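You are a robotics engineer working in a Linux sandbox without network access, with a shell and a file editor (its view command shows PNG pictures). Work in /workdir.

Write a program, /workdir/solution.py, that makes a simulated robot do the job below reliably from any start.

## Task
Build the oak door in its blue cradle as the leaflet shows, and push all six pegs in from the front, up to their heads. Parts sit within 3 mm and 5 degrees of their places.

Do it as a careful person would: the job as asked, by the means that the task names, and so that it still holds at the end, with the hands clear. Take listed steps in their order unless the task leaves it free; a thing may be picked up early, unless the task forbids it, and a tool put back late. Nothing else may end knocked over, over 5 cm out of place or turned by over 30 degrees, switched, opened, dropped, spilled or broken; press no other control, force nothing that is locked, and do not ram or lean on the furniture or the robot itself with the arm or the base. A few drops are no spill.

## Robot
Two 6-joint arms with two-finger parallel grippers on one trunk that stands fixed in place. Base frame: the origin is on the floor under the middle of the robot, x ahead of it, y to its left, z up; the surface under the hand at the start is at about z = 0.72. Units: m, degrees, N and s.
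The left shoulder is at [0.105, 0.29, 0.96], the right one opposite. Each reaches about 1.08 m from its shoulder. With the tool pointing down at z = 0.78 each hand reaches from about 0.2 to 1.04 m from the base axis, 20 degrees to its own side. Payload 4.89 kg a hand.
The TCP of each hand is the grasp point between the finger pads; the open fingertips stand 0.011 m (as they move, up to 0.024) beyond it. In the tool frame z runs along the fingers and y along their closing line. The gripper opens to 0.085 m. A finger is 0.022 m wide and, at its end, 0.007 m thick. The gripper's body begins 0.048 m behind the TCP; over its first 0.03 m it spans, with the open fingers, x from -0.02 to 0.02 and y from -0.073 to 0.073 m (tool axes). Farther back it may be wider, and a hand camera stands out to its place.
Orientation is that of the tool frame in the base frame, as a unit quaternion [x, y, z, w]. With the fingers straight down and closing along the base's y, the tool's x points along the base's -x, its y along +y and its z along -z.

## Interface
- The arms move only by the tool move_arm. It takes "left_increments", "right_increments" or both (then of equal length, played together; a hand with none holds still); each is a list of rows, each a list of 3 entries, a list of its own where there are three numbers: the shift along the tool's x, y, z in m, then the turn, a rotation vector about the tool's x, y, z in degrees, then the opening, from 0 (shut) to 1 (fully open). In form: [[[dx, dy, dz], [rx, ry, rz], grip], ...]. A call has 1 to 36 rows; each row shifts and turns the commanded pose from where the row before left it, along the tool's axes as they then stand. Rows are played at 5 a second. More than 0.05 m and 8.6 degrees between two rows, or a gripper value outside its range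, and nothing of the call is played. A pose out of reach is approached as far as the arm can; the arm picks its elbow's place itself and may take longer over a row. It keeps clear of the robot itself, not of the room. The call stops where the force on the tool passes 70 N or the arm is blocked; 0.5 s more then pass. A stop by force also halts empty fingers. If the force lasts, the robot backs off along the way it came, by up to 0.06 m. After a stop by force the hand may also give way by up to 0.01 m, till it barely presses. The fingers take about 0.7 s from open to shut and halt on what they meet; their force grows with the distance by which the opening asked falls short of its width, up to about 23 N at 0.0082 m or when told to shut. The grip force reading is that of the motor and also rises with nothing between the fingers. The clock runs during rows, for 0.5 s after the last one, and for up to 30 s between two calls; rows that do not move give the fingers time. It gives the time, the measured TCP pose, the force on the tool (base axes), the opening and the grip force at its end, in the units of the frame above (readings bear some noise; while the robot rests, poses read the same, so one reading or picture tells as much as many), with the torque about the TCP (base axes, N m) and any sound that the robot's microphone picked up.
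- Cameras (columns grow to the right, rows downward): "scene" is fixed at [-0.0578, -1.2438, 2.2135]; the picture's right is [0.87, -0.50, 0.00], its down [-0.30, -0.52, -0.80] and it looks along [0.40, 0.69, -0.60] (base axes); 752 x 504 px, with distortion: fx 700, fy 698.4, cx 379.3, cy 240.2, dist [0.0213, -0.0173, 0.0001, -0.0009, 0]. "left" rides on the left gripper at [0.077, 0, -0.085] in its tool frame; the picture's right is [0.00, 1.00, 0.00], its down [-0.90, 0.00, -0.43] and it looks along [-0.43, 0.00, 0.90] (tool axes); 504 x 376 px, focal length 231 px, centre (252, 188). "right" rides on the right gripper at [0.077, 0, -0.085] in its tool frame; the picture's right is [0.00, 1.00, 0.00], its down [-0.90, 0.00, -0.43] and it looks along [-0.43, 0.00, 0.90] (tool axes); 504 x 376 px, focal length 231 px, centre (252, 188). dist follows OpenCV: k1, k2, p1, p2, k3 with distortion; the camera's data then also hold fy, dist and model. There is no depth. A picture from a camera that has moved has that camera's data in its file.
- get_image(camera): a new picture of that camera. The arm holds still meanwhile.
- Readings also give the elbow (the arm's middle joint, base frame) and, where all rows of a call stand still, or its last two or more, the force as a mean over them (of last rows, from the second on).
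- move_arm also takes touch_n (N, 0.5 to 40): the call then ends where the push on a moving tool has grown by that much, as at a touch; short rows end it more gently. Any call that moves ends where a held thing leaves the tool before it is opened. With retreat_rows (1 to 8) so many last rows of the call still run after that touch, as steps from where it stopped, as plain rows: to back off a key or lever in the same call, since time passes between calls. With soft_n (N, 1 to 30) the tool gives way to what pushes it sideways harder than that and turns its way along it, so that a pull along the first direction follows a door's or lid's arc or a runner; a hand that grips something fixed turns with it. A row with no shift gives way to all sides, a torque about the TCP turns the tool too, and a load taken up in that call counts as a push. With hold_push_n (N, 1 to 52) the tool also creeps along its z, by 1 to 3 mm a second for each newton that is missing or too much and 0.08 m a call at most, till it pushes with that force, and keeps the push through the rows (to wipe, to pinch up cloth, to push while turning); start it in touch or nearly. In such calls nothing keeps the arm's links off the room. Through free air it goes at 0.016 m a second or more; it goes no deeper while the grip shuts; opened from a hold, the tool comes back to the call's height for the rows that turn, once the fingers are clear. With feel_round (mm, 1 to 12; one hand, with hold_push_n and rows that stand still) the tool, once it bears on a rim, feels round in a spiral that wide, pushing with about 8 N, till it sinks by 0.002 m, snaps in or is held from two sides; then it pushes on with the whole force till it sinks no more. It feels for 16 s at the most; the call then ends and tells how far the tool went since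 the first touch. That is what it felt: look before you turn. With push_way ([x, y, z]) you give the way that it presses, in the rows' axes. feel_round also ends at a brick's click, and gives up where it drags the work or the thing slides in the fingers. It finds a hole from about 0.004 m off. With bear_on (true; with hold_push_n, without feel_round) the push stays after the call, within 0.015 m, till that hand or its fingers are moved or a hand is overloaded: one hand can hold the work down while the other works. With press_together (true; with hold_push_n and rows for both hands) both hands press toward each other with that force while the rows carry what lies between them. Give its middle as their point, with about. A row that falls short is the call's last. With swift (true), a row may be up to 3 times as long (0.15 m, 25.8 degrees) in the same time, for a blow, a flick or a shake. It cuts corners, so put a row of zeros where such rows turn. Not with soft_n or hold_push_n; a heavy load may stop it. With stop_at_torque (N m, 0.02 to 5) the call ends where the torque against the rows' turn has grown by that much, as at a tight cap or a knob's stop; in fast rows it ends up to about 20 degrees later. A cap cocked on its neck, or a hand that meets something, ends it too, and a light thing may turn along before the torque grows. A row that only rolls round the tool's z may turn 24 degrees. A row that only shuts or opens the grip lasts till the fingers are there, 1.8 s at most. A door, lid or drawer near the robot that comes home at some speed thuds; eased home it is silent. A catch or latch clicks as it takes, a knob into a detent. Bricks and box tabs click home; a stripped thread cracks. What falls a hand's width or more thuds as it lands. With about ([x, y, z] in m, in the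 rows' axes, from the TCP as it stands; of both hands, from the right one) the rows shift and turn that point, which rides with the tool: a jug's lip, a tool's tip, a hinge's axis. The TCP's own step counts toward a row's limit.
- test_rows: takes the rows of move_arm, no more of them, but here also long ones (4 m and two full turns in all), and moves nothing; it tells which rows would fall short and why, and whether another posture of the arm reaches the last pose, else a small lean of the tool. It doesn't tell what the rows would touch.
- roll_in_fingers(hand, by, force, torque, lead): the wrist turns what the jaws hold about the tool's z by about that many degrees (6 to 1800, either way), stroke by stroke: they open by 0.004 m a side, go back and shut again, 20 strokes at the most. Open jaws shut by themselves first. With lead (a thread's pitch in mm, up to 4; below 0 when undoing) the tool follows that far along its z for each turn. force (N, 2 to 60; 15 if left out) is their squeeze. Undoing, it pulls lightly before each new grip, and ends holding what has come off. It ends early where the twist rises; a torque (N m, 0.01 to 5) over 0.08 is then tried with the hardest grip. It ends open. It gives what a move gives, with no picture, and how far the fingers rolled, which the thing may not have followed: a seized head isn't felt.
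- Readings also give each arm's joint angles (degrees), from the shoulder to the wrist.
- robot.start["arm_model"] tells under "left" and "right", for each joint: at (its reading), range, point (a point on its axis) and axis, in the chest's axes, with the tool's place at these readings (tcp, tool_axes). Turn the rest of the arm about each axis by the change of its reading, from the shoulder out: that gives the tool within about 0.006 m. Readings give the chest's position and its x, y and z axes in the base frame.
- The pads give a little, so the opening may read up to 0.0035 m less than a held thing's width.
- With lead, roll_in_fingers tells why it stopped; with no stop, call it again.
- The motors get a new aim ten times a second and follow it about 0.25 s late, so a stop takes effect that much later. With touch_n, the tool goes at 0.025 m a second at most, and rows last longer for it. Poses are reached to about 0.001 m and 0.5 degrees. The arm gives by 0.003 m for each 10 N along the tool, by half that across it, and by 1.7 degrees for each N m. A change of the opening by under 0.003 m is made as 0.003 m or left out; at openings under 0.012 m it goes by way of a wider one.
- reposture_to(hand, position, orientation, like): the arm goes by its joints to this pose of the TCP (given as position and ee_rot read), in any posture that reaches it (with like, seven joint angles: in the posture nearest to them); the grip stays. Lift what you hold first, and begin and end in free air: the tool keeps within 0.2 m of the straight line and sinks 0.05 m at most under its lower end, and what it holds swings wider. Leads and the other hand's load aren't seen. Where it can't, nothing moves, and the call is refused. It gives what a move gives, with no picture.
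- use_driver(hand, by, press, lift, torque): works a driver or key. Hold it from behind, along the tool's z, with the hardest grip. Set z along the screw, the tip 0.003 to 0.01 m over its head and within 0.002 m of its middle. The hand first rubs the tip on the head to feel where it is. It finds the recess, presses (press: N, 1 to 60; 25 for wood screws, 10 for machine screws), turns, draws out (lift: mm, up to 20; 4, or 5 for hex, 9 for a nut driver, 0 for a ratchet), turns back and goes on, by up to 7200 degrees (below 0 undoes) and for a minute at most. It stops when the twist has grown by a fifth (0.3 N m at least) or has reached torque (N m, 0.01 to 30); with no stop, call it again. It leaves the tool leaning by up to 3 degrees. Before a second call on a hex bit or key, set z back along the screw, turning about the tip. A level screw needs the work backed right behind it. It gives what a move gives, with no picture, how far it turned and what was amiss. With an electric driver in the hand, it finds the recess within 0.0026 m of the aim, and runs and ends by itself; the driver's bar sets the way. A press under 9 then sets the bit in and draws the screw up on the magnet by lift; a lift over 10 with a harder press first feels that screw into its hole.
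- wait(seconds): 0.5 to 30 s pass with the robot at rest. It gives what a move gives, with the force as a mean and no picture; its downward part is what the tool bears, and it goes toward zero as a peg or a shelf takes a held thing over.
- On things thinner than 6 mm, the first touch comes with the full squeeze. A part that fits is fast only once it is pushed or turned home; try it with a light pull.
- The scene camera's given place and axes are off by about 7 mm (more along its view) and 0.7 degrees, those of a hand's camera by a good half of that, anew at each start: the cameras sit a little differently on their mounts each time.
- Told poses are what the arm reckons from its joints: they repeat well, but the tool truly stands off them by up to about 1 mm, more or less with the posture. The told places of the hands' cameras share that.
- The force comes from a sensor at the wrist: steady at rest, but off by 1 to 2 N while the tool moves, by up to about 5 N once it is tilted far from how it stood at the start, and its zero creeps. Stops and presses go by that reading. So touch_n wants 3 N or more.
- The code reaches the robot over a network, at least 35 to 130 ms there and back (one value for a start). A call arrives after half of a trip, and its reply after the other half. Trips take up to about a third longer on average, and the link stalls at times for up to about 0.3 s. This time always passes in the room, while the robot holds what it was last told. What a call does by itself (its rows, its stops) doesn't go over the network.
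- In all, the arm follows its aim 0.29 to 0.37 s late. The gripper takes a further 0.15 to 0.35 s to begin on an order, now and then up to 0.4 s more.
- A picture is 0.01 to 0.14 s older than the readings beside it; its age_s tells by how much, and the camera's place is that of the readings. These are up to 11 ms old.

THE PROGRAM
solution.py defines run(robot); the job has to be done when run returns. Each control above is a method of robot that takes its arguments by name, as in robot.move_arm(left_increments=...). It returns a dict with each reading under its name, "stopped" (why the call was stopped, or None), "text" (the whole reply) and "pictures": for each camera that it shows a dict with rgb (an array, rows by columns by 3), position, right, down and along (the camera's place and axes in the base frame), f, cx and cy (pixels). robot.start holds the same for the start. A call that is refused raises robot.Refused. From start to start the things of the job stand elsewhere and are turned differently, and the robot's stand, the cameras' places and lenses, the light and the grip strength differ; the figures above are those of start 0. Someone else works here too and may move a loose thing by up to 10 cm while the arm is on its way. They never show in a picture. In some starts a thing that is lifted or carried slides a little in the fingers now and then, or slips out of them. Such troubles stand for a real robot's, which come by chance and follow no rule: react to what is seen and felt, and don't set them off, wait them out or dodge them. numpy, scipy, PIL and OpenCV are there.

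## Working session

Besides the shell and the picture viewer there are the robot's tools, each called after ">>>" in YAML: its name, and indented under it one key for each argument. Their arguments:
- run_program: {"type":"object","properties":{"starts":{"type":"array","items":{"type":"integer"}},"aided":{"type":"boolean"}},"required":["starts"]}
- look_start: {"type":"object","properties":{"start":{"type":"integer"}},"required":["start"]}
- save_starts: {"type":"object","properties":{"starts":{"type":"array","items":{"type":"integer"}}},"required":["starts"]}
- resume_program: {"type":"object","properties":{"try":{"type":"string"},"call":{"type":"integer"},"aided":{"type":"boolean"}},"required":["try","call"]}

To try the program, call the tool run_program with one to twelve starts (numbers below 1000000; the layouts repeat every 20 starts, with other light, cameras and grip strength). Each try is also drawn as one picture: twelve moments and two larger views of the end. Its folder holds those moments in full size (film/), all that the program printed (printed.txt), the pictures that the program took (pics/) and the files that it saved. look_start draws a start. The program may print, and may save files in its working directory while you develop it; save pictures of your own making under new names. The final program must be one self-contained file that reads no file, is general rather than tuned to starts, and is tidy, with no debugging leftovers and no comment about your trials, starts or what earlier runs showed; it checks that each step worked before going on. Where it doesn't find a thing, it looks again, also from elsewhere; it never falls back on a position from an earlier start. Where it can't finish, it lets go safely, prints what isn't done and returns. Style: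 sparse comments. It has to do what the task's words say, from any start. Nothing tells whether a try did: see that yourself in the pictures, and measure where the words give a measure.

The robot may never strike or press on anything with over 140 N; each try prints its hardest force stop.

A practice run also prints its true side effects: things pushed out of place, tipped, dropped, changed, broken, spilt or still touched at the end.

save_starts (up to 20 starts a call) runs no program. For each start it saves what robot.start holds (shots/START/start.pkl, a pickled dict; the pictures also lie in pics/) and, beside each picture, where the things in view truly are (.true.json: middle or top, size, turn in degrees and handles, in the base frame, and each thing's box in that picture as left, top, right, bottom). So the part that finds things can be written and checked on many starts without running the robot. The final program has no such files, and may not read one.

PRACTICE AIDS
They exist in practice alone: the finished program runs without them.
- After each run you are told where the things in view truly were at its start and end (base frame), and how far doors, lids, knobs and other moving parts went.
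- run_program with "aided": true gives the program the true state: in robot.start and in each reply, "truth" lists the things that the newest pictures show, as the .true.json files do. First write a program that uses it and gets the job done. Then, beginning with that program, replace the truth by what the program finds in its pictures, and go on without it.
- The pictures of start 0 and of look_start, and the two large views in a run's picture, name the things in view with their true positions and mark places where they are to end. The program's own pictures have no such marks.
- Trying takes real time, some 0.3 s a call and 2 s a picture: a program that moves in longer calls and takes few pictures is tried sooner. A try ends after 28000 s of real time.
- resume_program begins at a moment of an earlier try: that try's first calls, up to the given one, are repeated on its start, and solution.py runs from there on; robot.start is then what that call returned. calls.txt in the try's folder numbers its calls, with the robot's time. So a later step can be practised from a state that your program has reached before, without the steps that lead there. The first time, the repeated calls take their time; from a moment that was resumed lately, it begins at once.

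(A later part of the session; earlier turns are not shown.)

```bash
cd /workdir && cat src/c_vision.py src/d_hand.py
```

```text
# ---------------------------------------------------------------- fitting shapes to pictures

ARM_ERROR = (0.5, 0.1)
COARSE, FINE = (4, 3, 2, 1.5, 1, 1), (2, 1.5, 1, 0.8)


@lru_cache(None)
def hand_shape(width):
    """What a hand hides from the cameras, with the edges of its pads as lines."""
    half, tip = width / 2, fingertip(width)
    solids, lines = [box(38, 42, (-240, -78)), box(20, 45, (-78, -48))], []
    for s in SIDES:
        solids += [box(11, (s * half, s * (half + 8)), (tip - 38, tip + 1)),
                   box(11, (s * (half + 8), s * (half + 16)), (tip - 38, tip)),
                   np.r_[box(21, (s * (half + 1), s * (half + 30)), (tip - 50, tip - 37)),
                         box(21, (s * 10, s * 72), (tip - 95, tip - 85))]]
        lines += [[(11, s * (half + 1.5), tip - 37.7), (11, s * (half + 1.5), tip - 6.7)],
                  [(11, s * (half + 6.65), tip - 37.7), (11, s * (half + 6.65), tip - 13.7)],
                  [(11, s * (half + 1.5), tip - 37.7), (11, s * (half + 6.65), tip - 37.7)]]
    return Shape(solids, lines, piece=4, edged=0)


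def camera_pose(picture):
    return frame(np.multiply(picture["position"], 1000), picture["right"], picture["down"], picture["along"])


class View:
    """A picture from a hand's camera, with the pose of that hand."""

    def __init__(self, picture, mount, hands):
        self.image = np.asarray(picture["rgb"], np.float32)
        self.focal, self.centre = picture["f"], np.array([picture["cx"], picture["cy"]]) - 0.5
        self.mount, self.hands, self.hand = mount, hands, hands[0]

    def camera(self):
        return self.hand.pose @ self.mount.pose

    def project(self, points):
        local = apply(inv(self.camera()), points)
        return local[..., :2] / np.maximum(local[..., 2:], 1) * self.focal + self.centre

    def eye(self):
        return self.camera()[:3, 3]

    def shows(self, points, bodies):
        pixels = self.project(points)
        shown = ((pixels > 5) & (pixels < np.subtract(self.image.shape[1::-1], 6))).all(1)
        shown[shown] = ~hidden(self.eye(), points[shown], self.hands + bodies)
        return shown

    def covered(self, bodies):
        """A mask of the pixels that these bodies take up."""
        rows, columns = self.image.shape[:2]
        pixels = np.dstack(np.meshgrid(np.arange(0.5, columns, 2), np.arange(0.5, rows, 2)))
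        rays = np.c_[(pixels.reshape(-1, 2) - self.centre) / self.focal, np.ones(pixels.size // 2)]
        mask = hidden(self.eye(), apply(self.camera(), 2000 * rays), bodies).reshape(pixels.shape[:2])
        return cv2.dilate(cv2.resize(mask.astype(np.float32), (columns, rows)), np.ones((3, 3)))

    def edges(self, points, steps, reach):
        """For each piece of edge: the nearest edge in the picture, its normal and how clear it is."""
        pixels, along = self.project(points), self.project(points + steps / 2) - self.project(points - steps / 2)
        length = norm(along, axis=1) + 1e-6
        normals = along[:, ::-1] * (-1, 1) / length[:, None]
        offsets = np.arange(-2 * reach - 2, 2 * reach + 2.01, 0.25)
        grid = (pixels[:, None, None] + along[:, None, None] * np.linspace(-0.4, 0.4, 7)[:, None, None]
                + normals[:, None, None] * offsets[:, None]).astype(np.float32).reshape(len(points), -1, 2)
        samples = cv2.remap(self.image, grid, None, cv2.INTER_CUBIC, borderMode=cv2.BORDER_REPLICATE)
        profile = samples.reshape(len(points), 7, -1, 3).mean(1)
        slope = 4 * norm(gaussian_filter1d(profile, 2, axis=1, order=1, mode="nearest"), axis=2)
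        before, here, after = slope[:, :-2], slope[:, 1:-1], slope[:, 2:]
        merit = here * ((here > before) & (here >= after)) * np.exp(-0.5 * (offsets[1:-1] / reach) ** 2)
        best = np.arange(len(points)), merit.argmax(1)
        before, here, after = before[best], here[best], after[best]
        offset = offsets[1:-1][best[1]] + (before - after) / np.minimum(before - 2 * here + after, -1e-6) / 8
        clear = np.clip((here - 4) / 25, 0, 1) * (merit[best] > 0)
        return np.where(clear > 0, offset, 0), normals, clear, np.clip((length - 1) / 6, 0, 1)

    def outline(self, body, scene):
        points, steps = apply(body.pose, body.shape.points), body.shape.steps @ body.pose[:3, :3].T
        rays = body.shape.points - apply(inv(body.pose), self.eye())
        shown = abs((rays * body.shape.normals).sum(1)) < 0.2 * norm(rays, axis=1)
        if body is not self.hand:
            shown[shown] = self.shows(points[shown], list(dict.fromkeys([body] + scene)))
        return points[shown], steps[shown]

    def match(self, body, scene, reach):
        points, steps = self.outline(body, scene)
        return (points, *self.edges(points, steps, reach)) if len(points) else None

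    @cached_property
    def grain(self):
        """The direction of the picture's edges as a doubled angle, weighted by how clear they are."""
        smooth = np.log(cv2.GaussianBlur(self.image, (0, 0), 0.7) + 20)
        across, down = (cv2.Sobel(smooth, -1, *way) / 8 for way in ((1, 0), (0, 1)))
        field = np.dstack([(down ** 2 - across ** 2).sum(2), (-2 * across * down).sum(2)])
        return cv2.GaussianBlur(field / (norm(field, axis=2, keepdims=True) + 0.002), (0, 0), 0.7)

    def sweep(self, body, scene, motions):
        """How well a body's edges agree with the picture after each of many small motions, and the most they could."""
        points, steps = self.outline(body, scene)
        if not len(points):
            return np.zeros(len(motions)), 0
        along = (self.project(points + steps / 2) - self.project(points - steps / 2)) @ (1, 1j) + 1e-6
        size = np.minimum(abs(along), 8)
        wanted = size * (along / abs(along)) ** 2
        scores = []
        for some in np.array_split(motions, len(motions) // 2000 + 1):
            seen = cv2.remap(self.grain, self.project(apply(some, points)).astype(np.float32), None, cv2.INTER_LINEAR)
            scores.append(seen[..., 0] @ wanted.real + seen[..., 1] @ wanted.imag)
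        return np.concatenate(scores), size.sum()


def lattice(reach, step=2):
    """Twists on a grid round zero."""
    reach = np.r_[reach, np.zeros(6 - len(reach))]
    axes = [np.arange(-(r // s), r // s + 1) * s for r, s in zip(reach, np.broadcast_to(step, 6))]
    return np.stack(np.meshgrid(*axes), -1).reshape(-1, 6)


def snap(views, body, scene, twists, about=np.eye(4), reluctance=0):
    """Moves a body by the twist after which its edges agree best with the pictures, and tells how well they do."""
    motions = about @ twist(twists) @ inv(about)
    scores, most = map(sum, zip(*(view.sweep(body, scene, motions) for view in views)))
    sizes = norm(twists / (abs(twists).max(0) + 1e-6), axis=1)
    best = (scores - reluctance * sizes * (most + 1)).argmax()
    body.pose = motions[best] @ body.pose
    return scores[best] / (most + 40)


def evidence(views, body, scene):
    """Grows with each edge that the pictures show and shrinks with each that they don't."""
    score, most = map(sum, zip(*(view.sweep(body, scene, np.eye(4)[None]) for view in views)))
    return score[0] - 0.2 * most


def hollowness(views, body, scene):
    """How much darker than their rims a body's holes and grooves show."""
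    mouths, rims = np.transpose(HOLLOWS[body.shape], (1, 0, 2))
    points, total = apply(body.pose, [mouths, mouths + rims, mouths - rims]), 0
    for view in views:
        shown = view.shows(points.reshape(-1, 3), [body] + scene).reshape(3, -1).all(0)
        pixels = view.project(points).astype(np.float32)
        light = np.log(cv2.remap(view.image, pixels, None, cv2.INTER_LINEAR).sum(2) + 20)
        weights = shown * np.clip(norm(pixels[1] - pixels[0], axis=1) / 2 - 0.7, 0, 1)
        total += (np.clip(light[1:].min(0) - light[0], 0, 0.6) - 0.15) @ weights
    return total


def align_mount(views):
    """Shifts a camera on its mount until the finger pads show where they are."""
    shifts = twist(lattice((11, 11, 20), 1))
    scores = sum(view.sweep(view.hand, [], view.camera() @ shifts @ inv(view.camera()))[0] for view in views)
    views[0].mount.pose = views[0].mount.pose @ inv(shifts[scores.argmax()])


def firmness(sigma, within=np.eye(4)):
    """Inverse covariance of a body's pose, from how far it may shift and turn in a frame that it stands within."""
    rates = np.array([untwist(within @ twist(1e-3 * way) @ inv(within)) for way in np.eye(6)]) * 1e3
    return rates / np.repeat(sigma, 6 // len(sigma)) ** 2 @ rates.T


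def fit(views, loose, scene, anchors=(), reaches=FINE, arm_error=ARM_ERROR):
    """Moves the loose bodies, given with how far they may be off, until their edges lie on those seen."""
    bodies = [b for b in loose if b.shape] + list(anchors)
    scene = list(dict.fromkeys(scene + bodies))
    loose = {**loose, **{view.hand: arm_error for view in views}}
    slot = {body: slice(6 * i, 6 * i + 6) for i, body in enumerate(loose)}
    prior = block_diag(*(sigma if np.ndim(sigma) == 2 else firmness(sigma) for sigma in loose.values()))
    first = {body: inv(body.pose) for body in loose}
    for reach in reaches:
        rows = [np.zeros((0, len(prior) + 2))]
        for view in views:
            camera = view.camera()
            for body in bodies + [view.hand] * (view.mount in loose):
                found = view.match(body, scene, reach)
                if found is None:
                    continue
                points, offsets, normals, clear, size = found
                local = apply(inv(camera), points)
                pull = np.c_[normals, -(normals * local[:, :2]).sum(1) / local[:, 2]] * view.focal / local[:, 2:]
                block = np.c_[np.zeros((len(points), len(prior))), offsets, clear * size / (1 + clear @ size / 30)]
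                for mover, T, sign in ((body, body.pose, 1), (view.hand, view.hand.pose, -1), (view.mount, camera, -1)):
                    if mover in loose:
                        g = pull @ camera[:3, :3].T @ T[:3, :3]
                        block[:, slot[mover]] += sign * np.c_[g, np.radians(np.cross(apply(inv(T), points), g))]
                rows.append(block)
        rows = np.vstack(rows)
        J, offsets, weights = rows[:, :-2], rows[:, -2], rows[:, -1]
        moved, step = np.concatenate([untwist(first[b] @ b.pose) for b in loose]), np.zeros(len(prior))
        for _ in range(6):
            weighted = J.T * (4 * weights / (1 + ((J @ step - offsets) / (0.45 * reach)) ** 2) ** 2)
            step = np.linalg.solve(weighted @ J + prior, weighted @ offsets - prior @ moved)
        for body in loose:
            body.pose = body.pose @ twist(step[slot[body]])


def support(views, body, scene):
    """The share of a body's edges that the pictures bear out, and how many pieces of edge do so."""
    good = total = 0
    for view in views:
        found = view.match(body, scene, 1)
        if found:
            _, offsets, _, clear, size = found
            good += (np.sqrt(clear) * np.exp(-(offsets / 0.8) ** 2)) @ size
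            total += size.sum()
    return good / (total + 1), good


# ---------------------------------------------------------------- moving a hand

STANDOFF = 45
NOWHERE = shift(-2000 * Z)


class Hand:
    def __init__(self, robot, side):
        self.robot, self.side = robot, side
        start = robot.start
        self.chain = Chain(side, 1000 * np.add(start["chest position"], start["arm_model"][side]["point"][0]))
        self.read(start)
        self.aim, self.opening = self.pose, OPEN
        self.mount = Body(None, inv(self.pose) @ camera_pose(start["pictures"][side]))
        self.rest = shift(self.chain.base + (320, 20 * self.chain.mirror[1], 150)) @ HALF_TURNS[1]
        self.parked = self.spheres([self.chain.joints(self.rest)])
        self.other = self.load = self.hold = None
        self.claim, self.brink = [], 0

    def read(self, reply):
        def get(name):
            return np.array(reply[f"{self.side}_{name}"], float)

        self.pose = shift(1000 * get("position"))
        self.pose[:3, :3] = Rotation.from_quat(get("ee_rot")).as_matrix()
        self.force, self.width = get("contact_force"), 1000 * float(get("gripper_width"))
        self.angles = np.delete(get("joint angles"), 2)

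    def look(self, picture=None):
        picture = picture or self.robot.get_image(camera=self.side)["pictures"][self.side]
        return View(picture, self.mount, [Body(hand_shape(round(h.width)), h.pose) for h in (self, self.other)])

    def viewpoint(self, point, heading, dip, distance):
        """The tool pose from which a point shows well clear of the fingers."""
        sight = shift(point) @ turn(Z, heading) @ turn(Y, dip) @ shift(-distance * X)
        return sight @ turn(Y, -16) @ frame(0 * X, Y, Z, X) @ inv(self.mount.pose)

    def play(self, poses, **options):
        """Sends a row for each pose; gives the reason if the robot stopped short."""
        steps = [untwist(inv(a) @ b) for a, b in zip([self.aim] + poses, poses)]
        rows = [[(s[:3] / 1000).tolist(), s[3:].tolist(), self.opening / OPEN] for s in steps]
        for i in range(0, len(rows), 36):
            reply = self.robot.move_arm(**{f"{self.side}_increments": rows[i:i + 36]}, **options)
            self.read(reply)
            self.other.read(reply)
            stopped, barred = reply["stopped"], any("out of reach" in key for key in reply)
            if stopped or barred:
                break
        self.aim = self.pose if stopped or barred else poses[-1]
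        for hand in (self, self.other):
            hand.mind_load(stopped or "")
        if barred and not stopped:
            raise Trouble(f"the {self.side} arm fell short")
        return stopped

    def mind_load(self, report):
        if self.load:
            self.load.pose = self.pose @ self.hold
            if self.width < 4 or f"{self.side} hand" in report and "left the tool" in report:
                self.load.pose, self.load = NOWHERE, None
                raise Trouble("the part slipped out of the fingers")

    def follow(self, path, pace, **options):
        """Moves along closely spaced poses at up to pace mm a row, easing in and out."""
        steps = np.array([untwist(inv(a) @ b) for a, b in zip(path, path[1:])])
        rows = np.r_[0, np.cumsum(np.maximum(norm(steps[:, :3], axis=1) / pace, norm(steps[:, 3:], axis=1) / 7))]
        count = int(np.ceil(rows[-1] + 1.01))
        speed = np.r_[0.5, np.ones(count - 2), 0.5]
        marks = np.interp(np.cumsum(speed) / speed.sum() * rows[-1], rows, np.arange(len(path)))
        at = np.minimum(marks.astype(int), len(path) - 2)
        return self.play([between(path[i], path[i + 1], m - i) for i, m in zip(at, marks)] + path[-1:], **options)

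    def slide(self, goal, pace=12, **options):
        if any(self.chain.joints(between(self.aim, goal, t)) is None for t in (0.5, 1)):
            raise Trouble(f"the {self.side} hand can't reach that far")
        return self.follow([self.aim, goal], pace, **options)

    def settle(self, goal, back, tolerance):
        """Brings the load to a pose, backing off to come again where the joints stick."""
        aim = goal
        for tries_left in (2, 1, 0):
            stopped = self.slide(aim, 3, touch_n=6)
            error = apply(goal @ self.hold, self.load.shape.corners) - self.load.corners()
            if stopped or not tries_left or norm(np.cross(error, back), axis=1).max() < norm(back) * tolerance:
                return
            aim = between(aim, goal @ inv(self.pose) @ aim, 0.8)
            self.slide(shift(back) @ aim, 4)

    def set_opening(self, width):
        self.opening = float(np.clip(width, 0, OPEN))
        return self.play([self.aim] * 4)

    def back_off(self):
        self.slide(self.aim @ shift(-STANDOFF * Z), 10)

    def spheres(self, qs, width=None, load=None):
        balls = hand_balls(round(width or max(self.width, self.opening)))[0]
        return self.chain.balls(qs, balls if load is None else np.r_[balls, load])

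    def rooms(self, qs, bodies, load=None, berth=10):
        """For each posture, the clearance of the arm, its hand and its load from some bodies and the other arm."""
        own, other = self.spheres(qs, load=load), self.other
        apart = gaps(own, other.spheres([other.angles] + other.claim)) - berth
        return np.minimum(distances(*own, bodies), apart).reshape(len(qs), -1).min(1)

    def route(self, goal, bodies):
        """The legs of a free way to a pose, each as tool poses with the pace between them, or None."""
        q = self.chain.joints(goal)
        load = carried_balls(self.load.shape, self.hold) if self.load else None
        bodies = [b for b in bodies if b is not self.load]
        brink = min(self.brink, self.pose[0, 3] - 30, goal[0, 3] - 30) if self.load else -np.inf

        def rooms(qs):
            return np.minimum(self.rooms(qs, bodies, load), self.chain.forward(qs)[0][:, 0, 3] - brink)

        nodes = q is not None and find_path(self.chain, self.angles, q, rooms)
        if not nodes:
            return None
        lines = [joint_line(a, b, 1.5)[1:] for a, b in zip(nodes, nodes[1:])]
        return [(list(self.chain.forward(line)[0]), np.clip(2 * rooms(line), 8, 25 if self.load else 40))
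                for line in lines if len(line)]

    def travel(self, route):
        for path, paces in route:
            stopped = self.follow([self.aim] + path, paces)
            if stopped:
                raise Trouble(f"the {self.side} hand was stopped: {stopped}")
            # The rows are relative, so the robot's aim drifts away from the one kept here.
            self.aim = between(self.aim, self.pose, 0.75)
```

```bash
cd /workdir && cat src/e_find.py src/f_steps.py
```

```text
# ---------------------------------------------------------------- finding things by their colour

CELL = 4
IN_SIGHT = 0.4


def chroma(view):
    r, g, b = np.log(cv2.GaussianBlur(view.image, (0, 0), 1.0) + 4).transpose(2, 0, 1)
    return r - g, g - b


def blue(view, table):
    red, yellow = chroma(view)
    return np.clip((-red - yellow - 0.08) / 0.1, 0, 1)


def oak(view, table):
    """How much redder than the table each pixel is."""
    red, yellow = chroma(view)
    hue = red - 0.75 * yellow
    patch = np.c_[np.mgrid[-280:60:10, -500:500:10].reshape(2, -1).T, np.zeros(3400)]
    patch = apply(table, patch)
    column, row = view.project(patch[view.shows(patch, [])]).round().astype(int).T
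    wooden = (red + yellow)[row, column] > 0.15
    if wooden.sum() < 20:
        return np.zeros_like(hue)
    plain_hue = np.percentile(hue[row, column][wooden], 40)
    plain_warmth = np.percentile((red + yellow)[row, column][wooden], 40)
    return np.clip((hue - plain_hue - 0.02) / 0.045, 0, 1) * np.clip((red + yellow - plain_warmth + 0.2) / 0.1, 0, 1)


class Search:
    """Looks for resting shapes in the space that all views show in one colour."""

    def __init__(self, views, colour, table, area, known=()):
        self.views, self.table, self.known = views, table, list(known)
        self.grid = np.stack(np.meshgrid(*(np.arange(*span(side), CELL) for side in area), 0), -1)[:, :, 0]
        self.colours = [colour(view, table) for view in views]
        self.free = [1 - view.covered(view.hands + self.known) for view in views]

    def exclude(self, body):
        self.known.append(body)
        self.free = [free * (1 - view.covered([body])) for view, free in zip(self.views, self.free)]

    def layer(self, height):
        points, sums = apply(self.table, self.grid + height * Z), 0
        for view, colour, free in zip(self.views, self.colours, self.free):
            sums += cv2.remap(np.dstack([colour * free, free]), view.project(points).astype(np.float32), None, 1)
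        return (sums[..., 0] / (sums[..., 1] + 0.4)) ** 3

    def candidates(self, shape, rest, yaws, count=3):
        """The likeliest poses, with their scores, of a shape that rests like this at some of these yaws."""
        lo, hi = np.sort(apply(rest, shape.corners), axis=0)[[0, -1]]
        heights = np.linspace(lo[2], hi[2], 9)[[2, 4, 6, 7]]
        filled = np.mean([self.layer(h) for h in heights], 0)
        above = self.layer(hi[2] + 14)
        half = np.maximum((hi - lo)[:2] / 2, CELL)
        size = int((norm(half) + 14) / CELL) + 1
        cells = np.dstack(np.meshgrid(*[np.arange(-size, size + 1) * CELL] * 2))
        scores = []
        for yaw in yaws:
            out = (abs(cells @ turn(Z, yaw)[:2, :2]) - half).max(2)
            inside = np.clip(0.5 - out / CELL, 0, 1)
            around = np.clip(2 - abs(out - 8) / CELL, 0, 1)
            inside, around = inside / inside.sum(), around / around.sum()
            scores.append(cv2.filter2D(filled, -1, inside - 0.7 * around) - 0.5 * cv2.filter2D(above, -1, inside))
        best, found = np.max(scores, 0), []
        while len(found) < count and best.max() > 0.03:
            cell = np.unravel_index(best.argmax(), best.shape)
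            yaw = yaws[np.argmax([score[cell] for score in scores])]
            found.append((best[cell], self.table @ shift(self.grid[cell]) @ turn(Z, yaw) @ rest))
            best[norm(self.grid - self.grid[cell], axis=2) < 25] = -1
        return found

    def find(self, variants, yaws, reach, count=12):
        """The best match among variants (shape, resting pose) that all take up the same space, or None."""
        shape, rest = variants[0]
        trials = []
        for filled, pose in self.candidates(shape, rest, yaws, count):
            body = Body(shape, pose)
            trials.append((snap(self.views, body, self.known, lattice((reach, reach))) + 0.2 * filled, body))
        if not trials:
            return None
        body = max(trials, key=lambda trial: trial[0])[1]
        fit(self.views, {body: (4, 4, 4, 1, 1, 2)}, self.known, reaches=COARSE[1:], arm_error=(0.1, 0.02))
        body = max((Body(other, body.pose @ inv(rest) @ pose) for other, pose in variants),
                   key=lambda variant: evidence(self.views, variant, self.known))
        return body if support(self.views, body, self.known)[0] > 0.28 else None


class Hunt:
    """Looks for oak parts that may lie anyhow, in the oak that the known bodies don't account for."""

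    def __init__(self, views, table):
        self.views, self.table, self.random = views, table, np.random.default_rng(0)
        self.colours = [oak(view, table) for view in views]
        self.votes, self.masks = [], {}

    def covered(self, view, bodies):
        for body in bodies:
            if (view, body, body.pose.tobytes()) not in self.masks:
                self.masks[view, body, body.pose.tobytes()] = view.covered([body]) > 0.3
        return np.any([self.masks[view, body, body.pose.tobytes()] for body in bodies], 0)

    def assume(self, known):
        """Each pixel votes for or against a further part; it abstains where a known body may hide one."""
        self.votes = [colour * ~self.covered(view, view.hands + [b for b in known if b.shape in SYMMETRY])
                      - (1 - colour) * ~self.covered(view, view.hands + known)
                      for view, colour in zip(self.views, self.colours)]

    def poll(self, points):
        return [cv2.remap(votes, view.project(points).astype(np.float32), None, cv2.INTER_LINEAR)
                for view, votes in zip(self.views, self.votes)]

    def agreement(self, shape, poses):
        """For each pose, the share of the shape's outline that shows as oak less the share that doesn't."""
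        points, areas = shape.skin
        points, total = apply(poses, points), 0
        for view, votes in zip(self.views, self.poll(points)):
            sight = ((view.eye() - poses[:, :3, 3])[:, None] @ poses[:, :3, :3])[:, 0]
            total += (votes * abs(sight @ areas.T)).sum(1) / norm(sight, axis=1)
        height = points[..., 2].min(1) - self.table[2, 3]
        unlikely = np.interp(height, (-500, 0, 12, 40, 400), (10, 0, 0.01, 0.3 * (shape is PEG) + 0.03, 0.4))
        return 2 * total / (len(self.views) * norm(areas, axis=1).sum()) - unlikely

    def within(self, points):
        local = apply(inv(self.table), points)
        return (abs(local) < (360, 600, 300)).all(1) & ~LEAFLET.holds(local - 15 * X).astype(bool)

    def seeds(self):
        """Places that show as unaccounted oak from many sides, the likeliest first."""
        places = []
        for view, votes in zip(self.views, self.votes):
            pixels = self.random.permutation(np.argwhere(votes > 0.5))[:3000, ::-1]
            rays = np.c_[(pixels - view.centre) / view.focal, np.ones(len(pixels))] @ view.camera()[:3, :3].T
            heights = self.table[2, 3] + 3 + 280 * self.random.random((20, len(rays))) ** 3
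            found = view.eye() + rays * ((heights - view.eye()[2]) / rays[:, 2])[..., None]
            places.append(found.reshape(-1, 3)[self.within(found.reshape(-1, 3))])
        places = np.vstack(places + [self.table[:3, 3]])
        scores = np.concatenate([sum(np.minimum(votes, 2 * votes) for votes in self.poll(some[None]))[0]
                                 for some in np.array_split(places, len(places) // 30000 + 1)])
        best = places[np.argsort(-scores)[:20000]]
        return best[np.sort(np.unique(best // 8, axis=0, return_index=True)[1])]

    def climb(self, shape, poses, known):
        """Lets many guesses wander towards better agreement, dropping the worst as their steps shrink."""
        size, rounds, probes = norm(shape.hi), 36, self.random.permutation(shape.skin[0])[:50]
        for i, step in enumerate(np.geomspace(size / 4, 0.5, rounds)):
            tries = max(14, 700 // len(poses))
            twists = self.random.normal(size=(len(poses) * tries, 6)) * np.repeat((step, np.degrees(step / size)), 3)
            twists[:, 3:] *= np.minimum(size / np.hypot(np.roll(shape.hi, 1), np.roll(shape.hi, 2)), 6)
            moves = twist(twists * (self.random.random(twists.shape) < 0.5)).reshape(len(poses), tries, 4, 4)
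            moves[:, 0] = np.eye(4)
            moves[:, 1:4] = moves[:, 1:4] @ QUARTER_TURNS[self.random.integers(24, size=(len(poses), 3))]
            trials = (poses[:, None] @ moves).reshape(-1, 4, 4)
            scores = self.agreement(shape, trials) + self.within(trials[:, :3, 3])
            if i > 12:
                depths = -distances(apply(trials, probes).reshape(-1, 3), 0, known).reshape(len(trials), -1)
                scores -= np.clip(depths / 4 - 0.4, 0, 1).mean(1)
            scores = scores.reshape(len(poses), tries)
            order = np.argsort(-scores.max(1))[:max(4, int(200 * 0.87 ** i))]
            poses = trials[order * tries + scores[order].argmax(1)]
        return poses[0]

    def credit(self, body, known):
        """How well the pictures bear a body out; nothing if it shows the wrong colour or rests on nothing."""
        resting = spacing(body.shape, [body.pose], known + [Body(TABLE, self.table)]) < 6
        plausible = resting and self.agreement(body.shape, body.pose[None])[0] > -0.02
        share, pieces = support(self.views, body, known)
        return plausible * share * pieces / (pieces + 3)

    def find(self, part, known):
        """Moves a part to where it agrees best with the pictures; tells whether they bear that out."""
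        self.assume(known)
        places, rivals = self.seeds(), [Body(part.shape, part.pose)]
        polish(self.views, rivals[0], known)
        while len(places) and len(rivals) < (9 if part.shape is PEG else 5):
            guesses = twist(np.c_[np.resize(places, (200, 3)), Rotation.random(200, len(rivals)).as_rotvec(degrees=True)])
            guesses[:10 * (len(rivals) == 1)] = part.pose
            rivals.append(Body(part.shape, self.climb(part.shape, guesses, known)))
            polish(self.views, rivals[-1], known)
            if self.credit(rivals[-1], known) > (0.5 if part.shape is PANEL else 0.6):
                break
            if part.shape is PEG or len(rivals) > 2:
                places = places[norm(places - rivals[-1].pose[:3, 3], axis=1) > 60]
        rivals = [rival for rival in rivals if self.credit(rival, known) > IN_SIGHT]
        if rivals:
            part.pose = max(rivals, key=lambda rival: evidence(self.views, rival, known)).pose
        return bool(rivals)


def polish(views, part, scene):
    """Lays a roughly known part on the edges seen, and turns it the right way round."""
    reach = np.r_[2, 2, 2, np.degrees(2 / np.hypot(np.roll(part.shape.hi, 1), np.roll(part.shape.hi, 2)))]
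    twists = np.random.default_rng(0).normal(size=(4000, 6)) * reach
    twists[0] = 0
    for scale in (1.5, 1, 0.5):
        snap(views, part, scene, scale * twists, part.pose, 0.01)
        turn_right(views, part, scene, 0)
    fit(views, {part: tuple(reach)}, scene, reaches=COARSE[2:], arm_error=(0.3, 0.05))
    turn_right(views, part, scene, 0)


def turn_right(views, part, scene, doubt=0.3):
    """Turns a part over if the pictures show it to be the other way round."""
    others, judge = [body for body in scene if body is not part], hollowness if part.shape in HOLLOWS else evidence
    flips = [np.eye(4)] + HALF_TURNS * (part.shape in (STILE, END_RAIL) or part.shape is PEG and not doubt)
    scores = [judge(views, Body(part.shape, part.pose @ flip), others) for flip in flips]
    if max(scores) > scores[0] + doubt:
        part.pose = part.pose @ flips[np.argmax(scores)]


# ---------------------------------------------------------------- grips and steps

Grip = namedtuple("Grip", "cost hold width")
Plan = namedtuple("Plan", "cost hand hold width")
UPRIGHT, WIDE = np.eye(4), 80
MARGIN = {STILE: 9, END_RAIL: 8, CENTRE_RAIL: 8, PANEL: 7, PEG: 6}


def grip(cost, axis, point, approach, flip, width, depth):
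    """Fingers that close along the axis and reach past the point by depth; hold is the part in the tool frame."""
    tcp = point - approach * (fingertip(width) - depth)
    return Grip(cost, inv(frame(tcp, np.cross(axis * flip, approach), axis * flip, approach)), width)


def from_above(axis, lean):
    return apply(turn(axis, lean), -Z)


def grips_through(cost, height, width, depth):
    return [grip(cost + abs(lean) / 20, X, height * Z, from_above(X, lean), flip, width, depth)
            for lean in (0, -12, 12, -24, 24, -35, 35, -45, 45) for flip in SIDES]


def peg_grip(cost, lean, corner):
    """The leading corner of the pads lies at a point of the head, and the camera sees the tip beyond it."""
    return Grip(cost, shift(-11 * X) @ grip(cost, Y, corner, from_above(Y, lean), 1, 10, 0).hold, 10)


def grips_round(axis, width, points, depth=3, cost=0):
    across = np.roll(axis, 1)
    return [grip(cost + norm(point) / 60, axis, np.array(point), apply(turn(axis, angle), across), flip, width, depth)
            for point in points for angle in range(0, 360, 15) for flip in SIDES]


def grips_under_rim():
    """Grips that come in at a slant, with one finger under a panel's overhanging rim."""
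    options = []
    for y, z, angle in itertools.product((-55, -28, 0, 28, 55), (-64, -32, 0, 32, 64), range(0, 360, 30)):
        inward = apply(turn(X, angle), Y)
        if (abs((0, y, z) - 10.5 * inward) > PANEL.hi).any():
            for slant, flip in itertools.product((-35, -25, -15, 15, 25, 35), SIDES):
                axis, approach = apply(turn(np.cross(X, inward), slant), [X, inward])
                options.append(grip(2 + abs(slant) / 10, axis, np.array((0, y, z)), approach, flip, 13, 7))
    return options


def grips_on_lying_peg(cost, skew, width, point, most):
    """The pads end just above what the peg lies on, whichever side of it is up; they close askew of its y."""
    axis, options = apply(turn(Z, skew), Y), []
    for lean, side, flip in itertools.product((0, 10, 20, 30, 45, 60, 72), SIDES, SIDES):
        approach = from_above(axis, side * lean)
        ahead = 11 * approach * (1, 1, 0)
        hold = grip(0, axis, point + ahead + (norm(ahead) - 3) * Z, approach, flip, width, 0).hold
        options += [Grip(cost + lean / 20, hold @ same, width) for same in SYMMETRY[PEG] if lean <= most]
    return options


def roomy(shape, grips):
    """The grips that keep the palm and knuckles off the part."""
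    def room(option):
        balls, fingers = hand_balls(round(option.width))
        return clearance(balls[fingers:, :3], balls[fingers:, 3], [Body(shape, option.hold)])

    return [option for option in grips if room(option) > 3]


RAIL_GRIPS = grips_through(3, 48, 22, 14) + [
    grip(abs(lean + 30) / 20 + (flip < 0) + (height > 50) / 2, Y, height * Z, from_above(Y, lean), flip, 45, 14)
    for lean in range(-70, 31, 10) for flip in SIDES for height in (46, 54)]
PEG_GRIPS = [peg_grip(abs(lean + 26) / 5, lean, -6.5 * X) for lean in (-22, -26, -31, -36)]
PEG_GRIPS += [peg_grip(5, lean, (-4.5, 0, height)) for lean, height in ((-22, 4.4), (-26, 5.8))]

# Grips with which a part goes to its seat, for a part that faces as the door does.
GRIPS = {shape: roomy(shape, grips) for shape, grips in (
    (STILE, grips_through(0, 7, 22, 14)), (END_RAIL, RAIL_GRIPS), (CENTRE_RAIL, RAIL_GRIPS), (PEG, PEG_GRIPS),
    (PANEL, grips_through(0, 28, 14, 11) + grips_through(0.3, 40, 14, 11) + grips_through(1.5, 63, 7.6, 8)))}


@lru_cache(None)
def any_grips(shape):
    """Grips that only have to lift a part, however it lies."""
    if shape is STILE:
        points = [y * Y for y in (0, -25, 25, -45, 45, -70, 70)]
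        shallow = [(0, y, z) for y in (0, -60, 60, -110, 110) for z in (-14, 14)]
        return roomy(shape, grips_round(X, 22, points) + grips_round(Z, 45, points) + grips_round(X, 22, shallow, cost=2))
    if shape is PANEL:
        points = [(0, 0, z) for z in (-30, 30)] + [(0, y, z) for y in (-22, 22) for z in (-30, 0, 30)]
        rim = [(0, y, z) for y in (-52, 0, 52) for z in (-62, 0, 62) if y or z]
        return roomy(shape, grips_round(X, 14, points, 6) + grips_round(X, 7.6, rim, 6) + grips_under_rim())
    if shape is PEG:
        ways = [(abs(skew) / 7, skew, 10 + abs(skew) / 5, x * X, 90) for skew in range(-40, 41, 20) for x in (-11, -6)]
        ways += [(4 + abs(skew) / 7, 90 + skew, 39, (abs(skew) / 3, y, 0), 10 if y else 90)
                 for skew in (0, -15, 15) for y in (0, -6, 6)]
        standing = grips_round(Y, 10, [-11 * X], 2, 4) + grips_round(Z, 10, [-11 * X], 2, 4)
        return sum((grips_on_lying_peg(*way) for way in ways), standing)
    points, tenons = [z * Z for z in (0, -25, 25, -50, 50)], [z * Z for z in (-80, 80)]
    shallow = [(0, y, z) for y in (-14, 14) for z in (0, -50, 50)]
    return roomy(shape, grips_round(X, 22, points) + grips_round(Y, 45, points) + grips_round(X, 22, shallow, cost=2)
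                 + grips_round(X, 8, tenons) + grips_round(Y, 28, tenons))


def squared(hold, width):
    """The pads turn a part square and centre it between them."""
    axis = hold[:3, abs(hold[1, :3]).argmax()]
    pads = shift((fingertip(width) - 7) * Z)
    tilt = Rotation.align_vectors([Y], [axis * np.sign(axis[1])])[0].as_rotvec(degrees=True)
    hold = pads @ turn(tilt) @ inv(pads) @ hold
    return shift(-hold[1, 3] * Y) @ hold


def opening_for(shape, width):
    return min(OPEN, width + 2 * MARGIN[shape])


def pad_at(lean, depth, width):
    """The tool leaning back from a point that lies on its lower pad, by depth short of the tip."""
    approach = from_above(Y, -lean)
    closing = np.cross(approach, Y)
    return inv(grip(0, closing, closing * width / 2, approach, 1, width, depth).hold)


def tipping_arc(length):
    """Tool poses that swing a lying panel up about its far edge, and the panel's lie once they close on it."""
    rises = np.linspace(0, 35, 15)
    arc = [shift(apply(turn(Y, rise), (2 - length) * X)) @ pad_at(lean, 2.5, WIDE)
           for rise, lean in zip(rises, np.interp(rises, (0, 20, 35), (18, 22, 30)))]
    grasp = shift(apply(turn(Y, 55), (42 - length) * X - 7 * Z)) @ pad_at(35, 0, 14)
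    return arc + [grasp], turn(Y, 55) @ shift(-length / 2 * X)


class Step:
    """The way runs from where the part is lined up by eye to just before it meets its hosts.

    Sway is how far the hosts give before they bear.
    """

    def __init__(self, name, shape, place, way, hosts=(), facing=UPRIGHT, sway=0):
        self.name, self.shape, self.way, self.hosts, self.facing, self.sway = name, shape, way, hosts, facing, sway
        self.pose, self.out = shift(place) @ facing, way[-1] / norm(way[-1])


def leaflet():
    """The leaflet's stages; the steps within one may be taken in any order."""
    lower = Step("lower stile", STILE, 72.5 * Z, [60 * Z, 41 * Z])
    rails = [Step(f"{name} rail", shape, y * Y + 160 * Z, [53 * Z, 35 * Z], [lower], facing)
             for name, shape, y, facing in zip(("left", "centre", "right"), (END_RAIL, CENTRE_RAIL, END_RAIL), JOINTS,
                                               (UPRIGHT, UPRIGHT, HALF_TURNS[2]))]
    panels = [Step(f"{name} panel", PANEL, y * Y + 159.5 * Z, [147 * Z - 32 * X, 145 * Z - 14 * X, 144 * Z], hosts)
              for name, y, hosts in (("left", PITCH / 2, rails[:2]), ("right", -PITCH / 2, rails[1:]))]
    upper = Step("upper stile", STILE, 247.5 * Z, [55 * Z, 35 * Z], rails, HALF_TURNS[1])
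    pegs = [[Step(f"{row} {name} peg", PEG, y * Y + z * Z - 8.5 * X, [-38 * X, -26 * X], [host], sway=sway)
             for name, y in zip(("left", "centre", "right"), JOINTS)]
            for row, z, host, sway in (("lower", 78, lower, 0), ("upper", 242, upper, 10))]
    return [[lower], [rails[0], rails[2], rails[1]], panels, [upper], *pegs]


STAGES = leaflet()
STEPS = sum(STAGES, [])

# Kinds of part as they are laid out: count, variants (shape, resting pose), yaws, search reach.
STOCK = [
    (2, [(STILE, shift(22.5 * Z) @ HALF_TURNS[1]), (STILE, shift(22.5 * Z))], np.arange(-90, 90, 2), 8),
    (3, [(END_RAIL, shift(103 * Z)), (END_RAIL, shift(103 * Z) @ HALF_TURNS[2])], [0], 20),
    (6, [(PEG_HEAD, shift(33 * Z) @ turn(Y, -4))], [0], 8),
    (2, [(PANEL, shift(78.5 * Z))], [0], 24)]
RACKS = {END_RAIL: RAIL_RACK, CENTRE_RAIL: RAIL_RACK, PANEL: PANEL_RACK, PEG: PEG_BLOCK}

# Each hand's views of the table: the point looked at, heading, dip and distance.
SIGHTS = [[((-70, 230, 60), -75, 45, 380), ((-90, 130, 40), -35, 55, 400),
           ((-80, 0, 30), 0, 68, 390), ((-70, -60, 30), 30, 52, 420)],
          [((-70, -300, 50), 75, 45, 380), ((-90, -200, 30), 40, 55, 400),
           ((-90, -280, 30), 0, 60, 360), ((-70, -90, 30), 5, 52, 430)]]
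WIDER = [[((40, 200, 30), -50, 72, 430), ((-120, 400, 30), -10, 70, 420)],
         [((30, -120, 30), 35, 75, 450), ((-90, -440, 30), -5, 70, 420)]]
NUDGES = sorted(itertools.product((0, -12, 12, -24, 24, -40, 40), (0, -8, 8, -16, 18), (0, 40, 90, 150, 210)),
                key=lambda n: abs(n[0]) / 14 + abs(n[1]) / 8 + n[2] / 60)
```

```bash
cd /workdir && cat src/g_bench.py
```

```text
# ---------------------------------------------------------------- knowing where things are

class Bench:
    """The two hands and what they have seen of the table."""

    def __init__(self, robot):
        self.robot = robot
        self.hands = left, right = Hand(robot, "left"), Hand(robot, "right")
        left.other, right.other = right, left
        self.cradle = Body(CRADLE, shift(800, 0, 720))
        self.loose, self.racks, self.placed = [], [], {}
        self.seen, self.setbacks, self.random = False, 0, np.random.default_rng(0)

    def holder(self):
        return next((hand for hand in self.hands if hand.load), None)

    def doubt(self):
        """A random cost, so that a way that keeps failing isn't chosen every time."""
        return self.random.random() * 2 * max(0, self.setbacks - 1)

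    def scene(self, *without):
        return [b for b in [self.cradle] + self.loose + self.racks + list(self.placed.values()) if b not in without]

    def obstacles(self, *without):
        shapes = [TABLE, LEAFLET] + [UNSEEN] * (not self.seen)
        return self.scene(*without) + [Body(shape, self.cradle.pose) for shape in shapes]

    def racked(self, part):
        return any(norm((rack.pose - part.pose)[:3, 3]) < 6 for rack in self.racks)

    def along(self, offset):
        return shift(self.cradle.pose[:3, :3] @ offset)

    def goal(self, step):
        """Where a step's part belongs, given where its hosts were last seen."""
        offsets = []
        for host in step.hosts:
            nearest = apply(inv(host.pose), step.pose[:3, 3] + step.way[-1]).clip(host.shape.lo, host.shape.hi)
            offsets.append(apply(self.placed[host].pose, nearest) - apply(self.cradle.pose @ host.pose, nearest))
        return shift(np.mean(offsets or [0 * X], 0)) @ self.cradle.pose @ step.pose

    def move(self, hand, goal, opening=None):
        """The fingers may widen on the way, but they narrow only on arrival."""
        hand.opening = max(hand.opening, opening or 0)
        route = hand.route(goal, self.obstacles())
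        if route is None and not hand.other.load:
            aside = hand.other.route(hand.other.rest, self.obstacles())
            if aside:
                hand.other.travel(aside)
                route = hand.route(goal, self.obstacles())
        if route is None:
            raise Trouble(f"the {hand.side} hand has no free way")
        hand.travel(route)
        if opening is not None and opening < hand.opening:
            hand.set_opening(opening)

    def park(self, hand):
        if norm(untwist(inv(hand.rest) @ hand.pose)) > 20:
            self.move(hand, hand.rest)
        if self.seen and hand.opening > 25:
            hand.set_opening(20)

    def glance(self, hand, point, heading, dip, distance, through=()):
        """A view of a point past some bodies from about this direction, or None where the hand can't get to any."""
        obstacles = self.obstacles()

        def usable(goal):
            q = hand.chain.joints(goal)
            eye = (goal @ hand.mount.pose)[:3, 3]
            clear = q is not None and hand.rooms([q], obstacles, berth=20 + 5 * self.setbacks)[0] > 16
            return clear and not hidden(eye, point[None], through)[0]

        goals = (hand.viewpoint(point, *np.add((heading, dip, distance), more)) for more in NUDGES)
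        for goal in itertools.islice(filter(usable, goals), 0, 12, 4):
            route = hand.route(goal, obstacles)
            if route is not None:
                hand.travel(route)
                return hand.look()
        return None

    def tour(self, sights, veer=0):
        views = []
        for hand, its in zip(self.hands, sights):
            self.park(hand.other)
            views += [self.glance(hand, apply(self.cradle.pose, point), heading + veer, *way) for point, heading, *way in its]
        return [view for view in views if view]

    def spot_cradle(self, views):
        search = Search(views, blue, shift(720 * Z), ((400, 1200), 850))
        found = search.candidates(PLATE, UPRIGHT, np.arange(-90, 90, 3), 1)
        if found:
            self.cradle.pose = found[0][1]
        return bool(found)

    def survey(self):
        views = [hand.look(self.robot.start["pictures"][hand.side]) for hand in self.hands]
        mounts = {hand.mount: (4, 0.4) for hand in self.hands}
        self.spot_cradle(views)
        for veer, enough in ((0, 0.5), (20, 0.42), (-20, 0.3)):
            self.cradle.pose = shift(self.cradle.pose[:3, 3])
            views += self.tour(SIGHTS, veer)
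            for hand in self.hands:
                align_mount([view for view in views if view.mount is hand.mount])
            self.spot_cradle(views)
            snap(views, self.cradle, [], lattice((40, 14, 0, 0, 0, 6), (2, 2, 1, 1, 1, 0.5)), self.cradle.pose)
            fit(views, {self.cradle: (10, 10, 2, 0.02, 0.02, 3), **mounts}, [], reaches=COARSE + FINE)
            if support(views, self.cradle, [])[0] > enough:
                break
        else:
            raise Trouble("the cradle isn't in sight")
        search = Search(views, oak, self.cradle.pose, ((-320, 80), (-520, 450)), [self.cradle])
        for count, *kind in STOCK:
            for _ in range(count):
                part = search.find(*kind) or Body(kind[0][0][0], NOWHERE)
                part.shape = PEG if part.shape is PEG_HEAD else part.shape
                search.exclude(part)
                self.loose.append(part)
                if part.shape in RACKS:
                    place = shift((part.pose - self.cradle.pose)[:3, 3]) @ self.cradle.pose
                    self.racks.append(Body(RACKS[part.shape], place))
                    search.known.append(self.racks[-1])
        scene = self.scene()
        max((p for p in self.loose if p.shape is END_RAIL), key=lambda rail: evidence(
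            views, Body(CENTRE_RAIL, rail.pose), self.scene(rail)) - evidence(views, rail, scene)).shape = CENTRE_RAIL
        for part in self.loose[:2]:
            snap(views, part, scene, lattice((0, 40), 1), part.pose)
        fit(views, {self.cradle: (1, 1, 1, 0.02, 0.02, 0.2), **dict.fromkeys(self.loose, (2, 0.5)), **mounts}, scene)
        self.seen = True
        for hand in self.hands:
            hand.brink = apply(self.cradle.pose, -250 * X)[0]
        if any(part.pose[2, 3] < 0 for part in self.loose):
            self.take_stock()

    def measure(self, views, part=None, sigma=None):
        """Fits the door so far, and a part, to some views."""
        loose = {part: sigma} if part else {}
        for step, other in self.placed.items():
            if other.shape is not PEG:
                other.pose, loose[other] = self.cradle.pose @ step.pose, (0.6, 0.8, 0.4, 0.1, 0.4, 0.1)
        fit(views, loose, self.scene(), [self.cradle], COARSE[1:])
        return part and support(views, part, self.scene())[0]

    def withdraw(self, hand):
        if hand.rooms([hand.angles], self.obstacles())[0] < 15:
            hand.back_off()
        rise = self.cradle.pose[2, 3] + 300 - hand.pose[2, 3]
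        hand.travel(rise > 20 and hand.route(shift(rise * Z) @ hand.pose, self.obstacles()) or [])

    def take_stock(self):
        """Looks the whole table over and finds again whatever has moved."""
        for action, hand in itertools.product((self.withdraw, self.park), self.hands):
            action(hand)
        self.seen, views, moved = False, [], []
        for veer in (0, 25) if self.setbacks < 2 else self.random.uniform(-40, 40, 2):
            views += self.tour([near + far for near, far in zip(SIGHTS, WIDER)], veer)
            hunt, missing = Hunt(views, self.cradle.pose), []
            for part in sorted(self.loose, key=lambda part: -norm(part.shape.hi)):
                if support(views, part, self.scene())[0] < (0.25 if self.racked(part) else IN_SIGHT):
                    (moved if hunt.find(part, self.scene(part)) else missing).append(part)
            if not missing:
                break
        self.seen = True
        for part in dict.fromkeys(part for part in moved if part not in missing):
            point = apply(inv(self.cradle.pose), part.pose[:3, 3])
            close = self.tour([[(point, side * heading, 50, 230) for heading in (70, -10)] for side in SIDES])
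            polish(views + close, part, self.scene())
```

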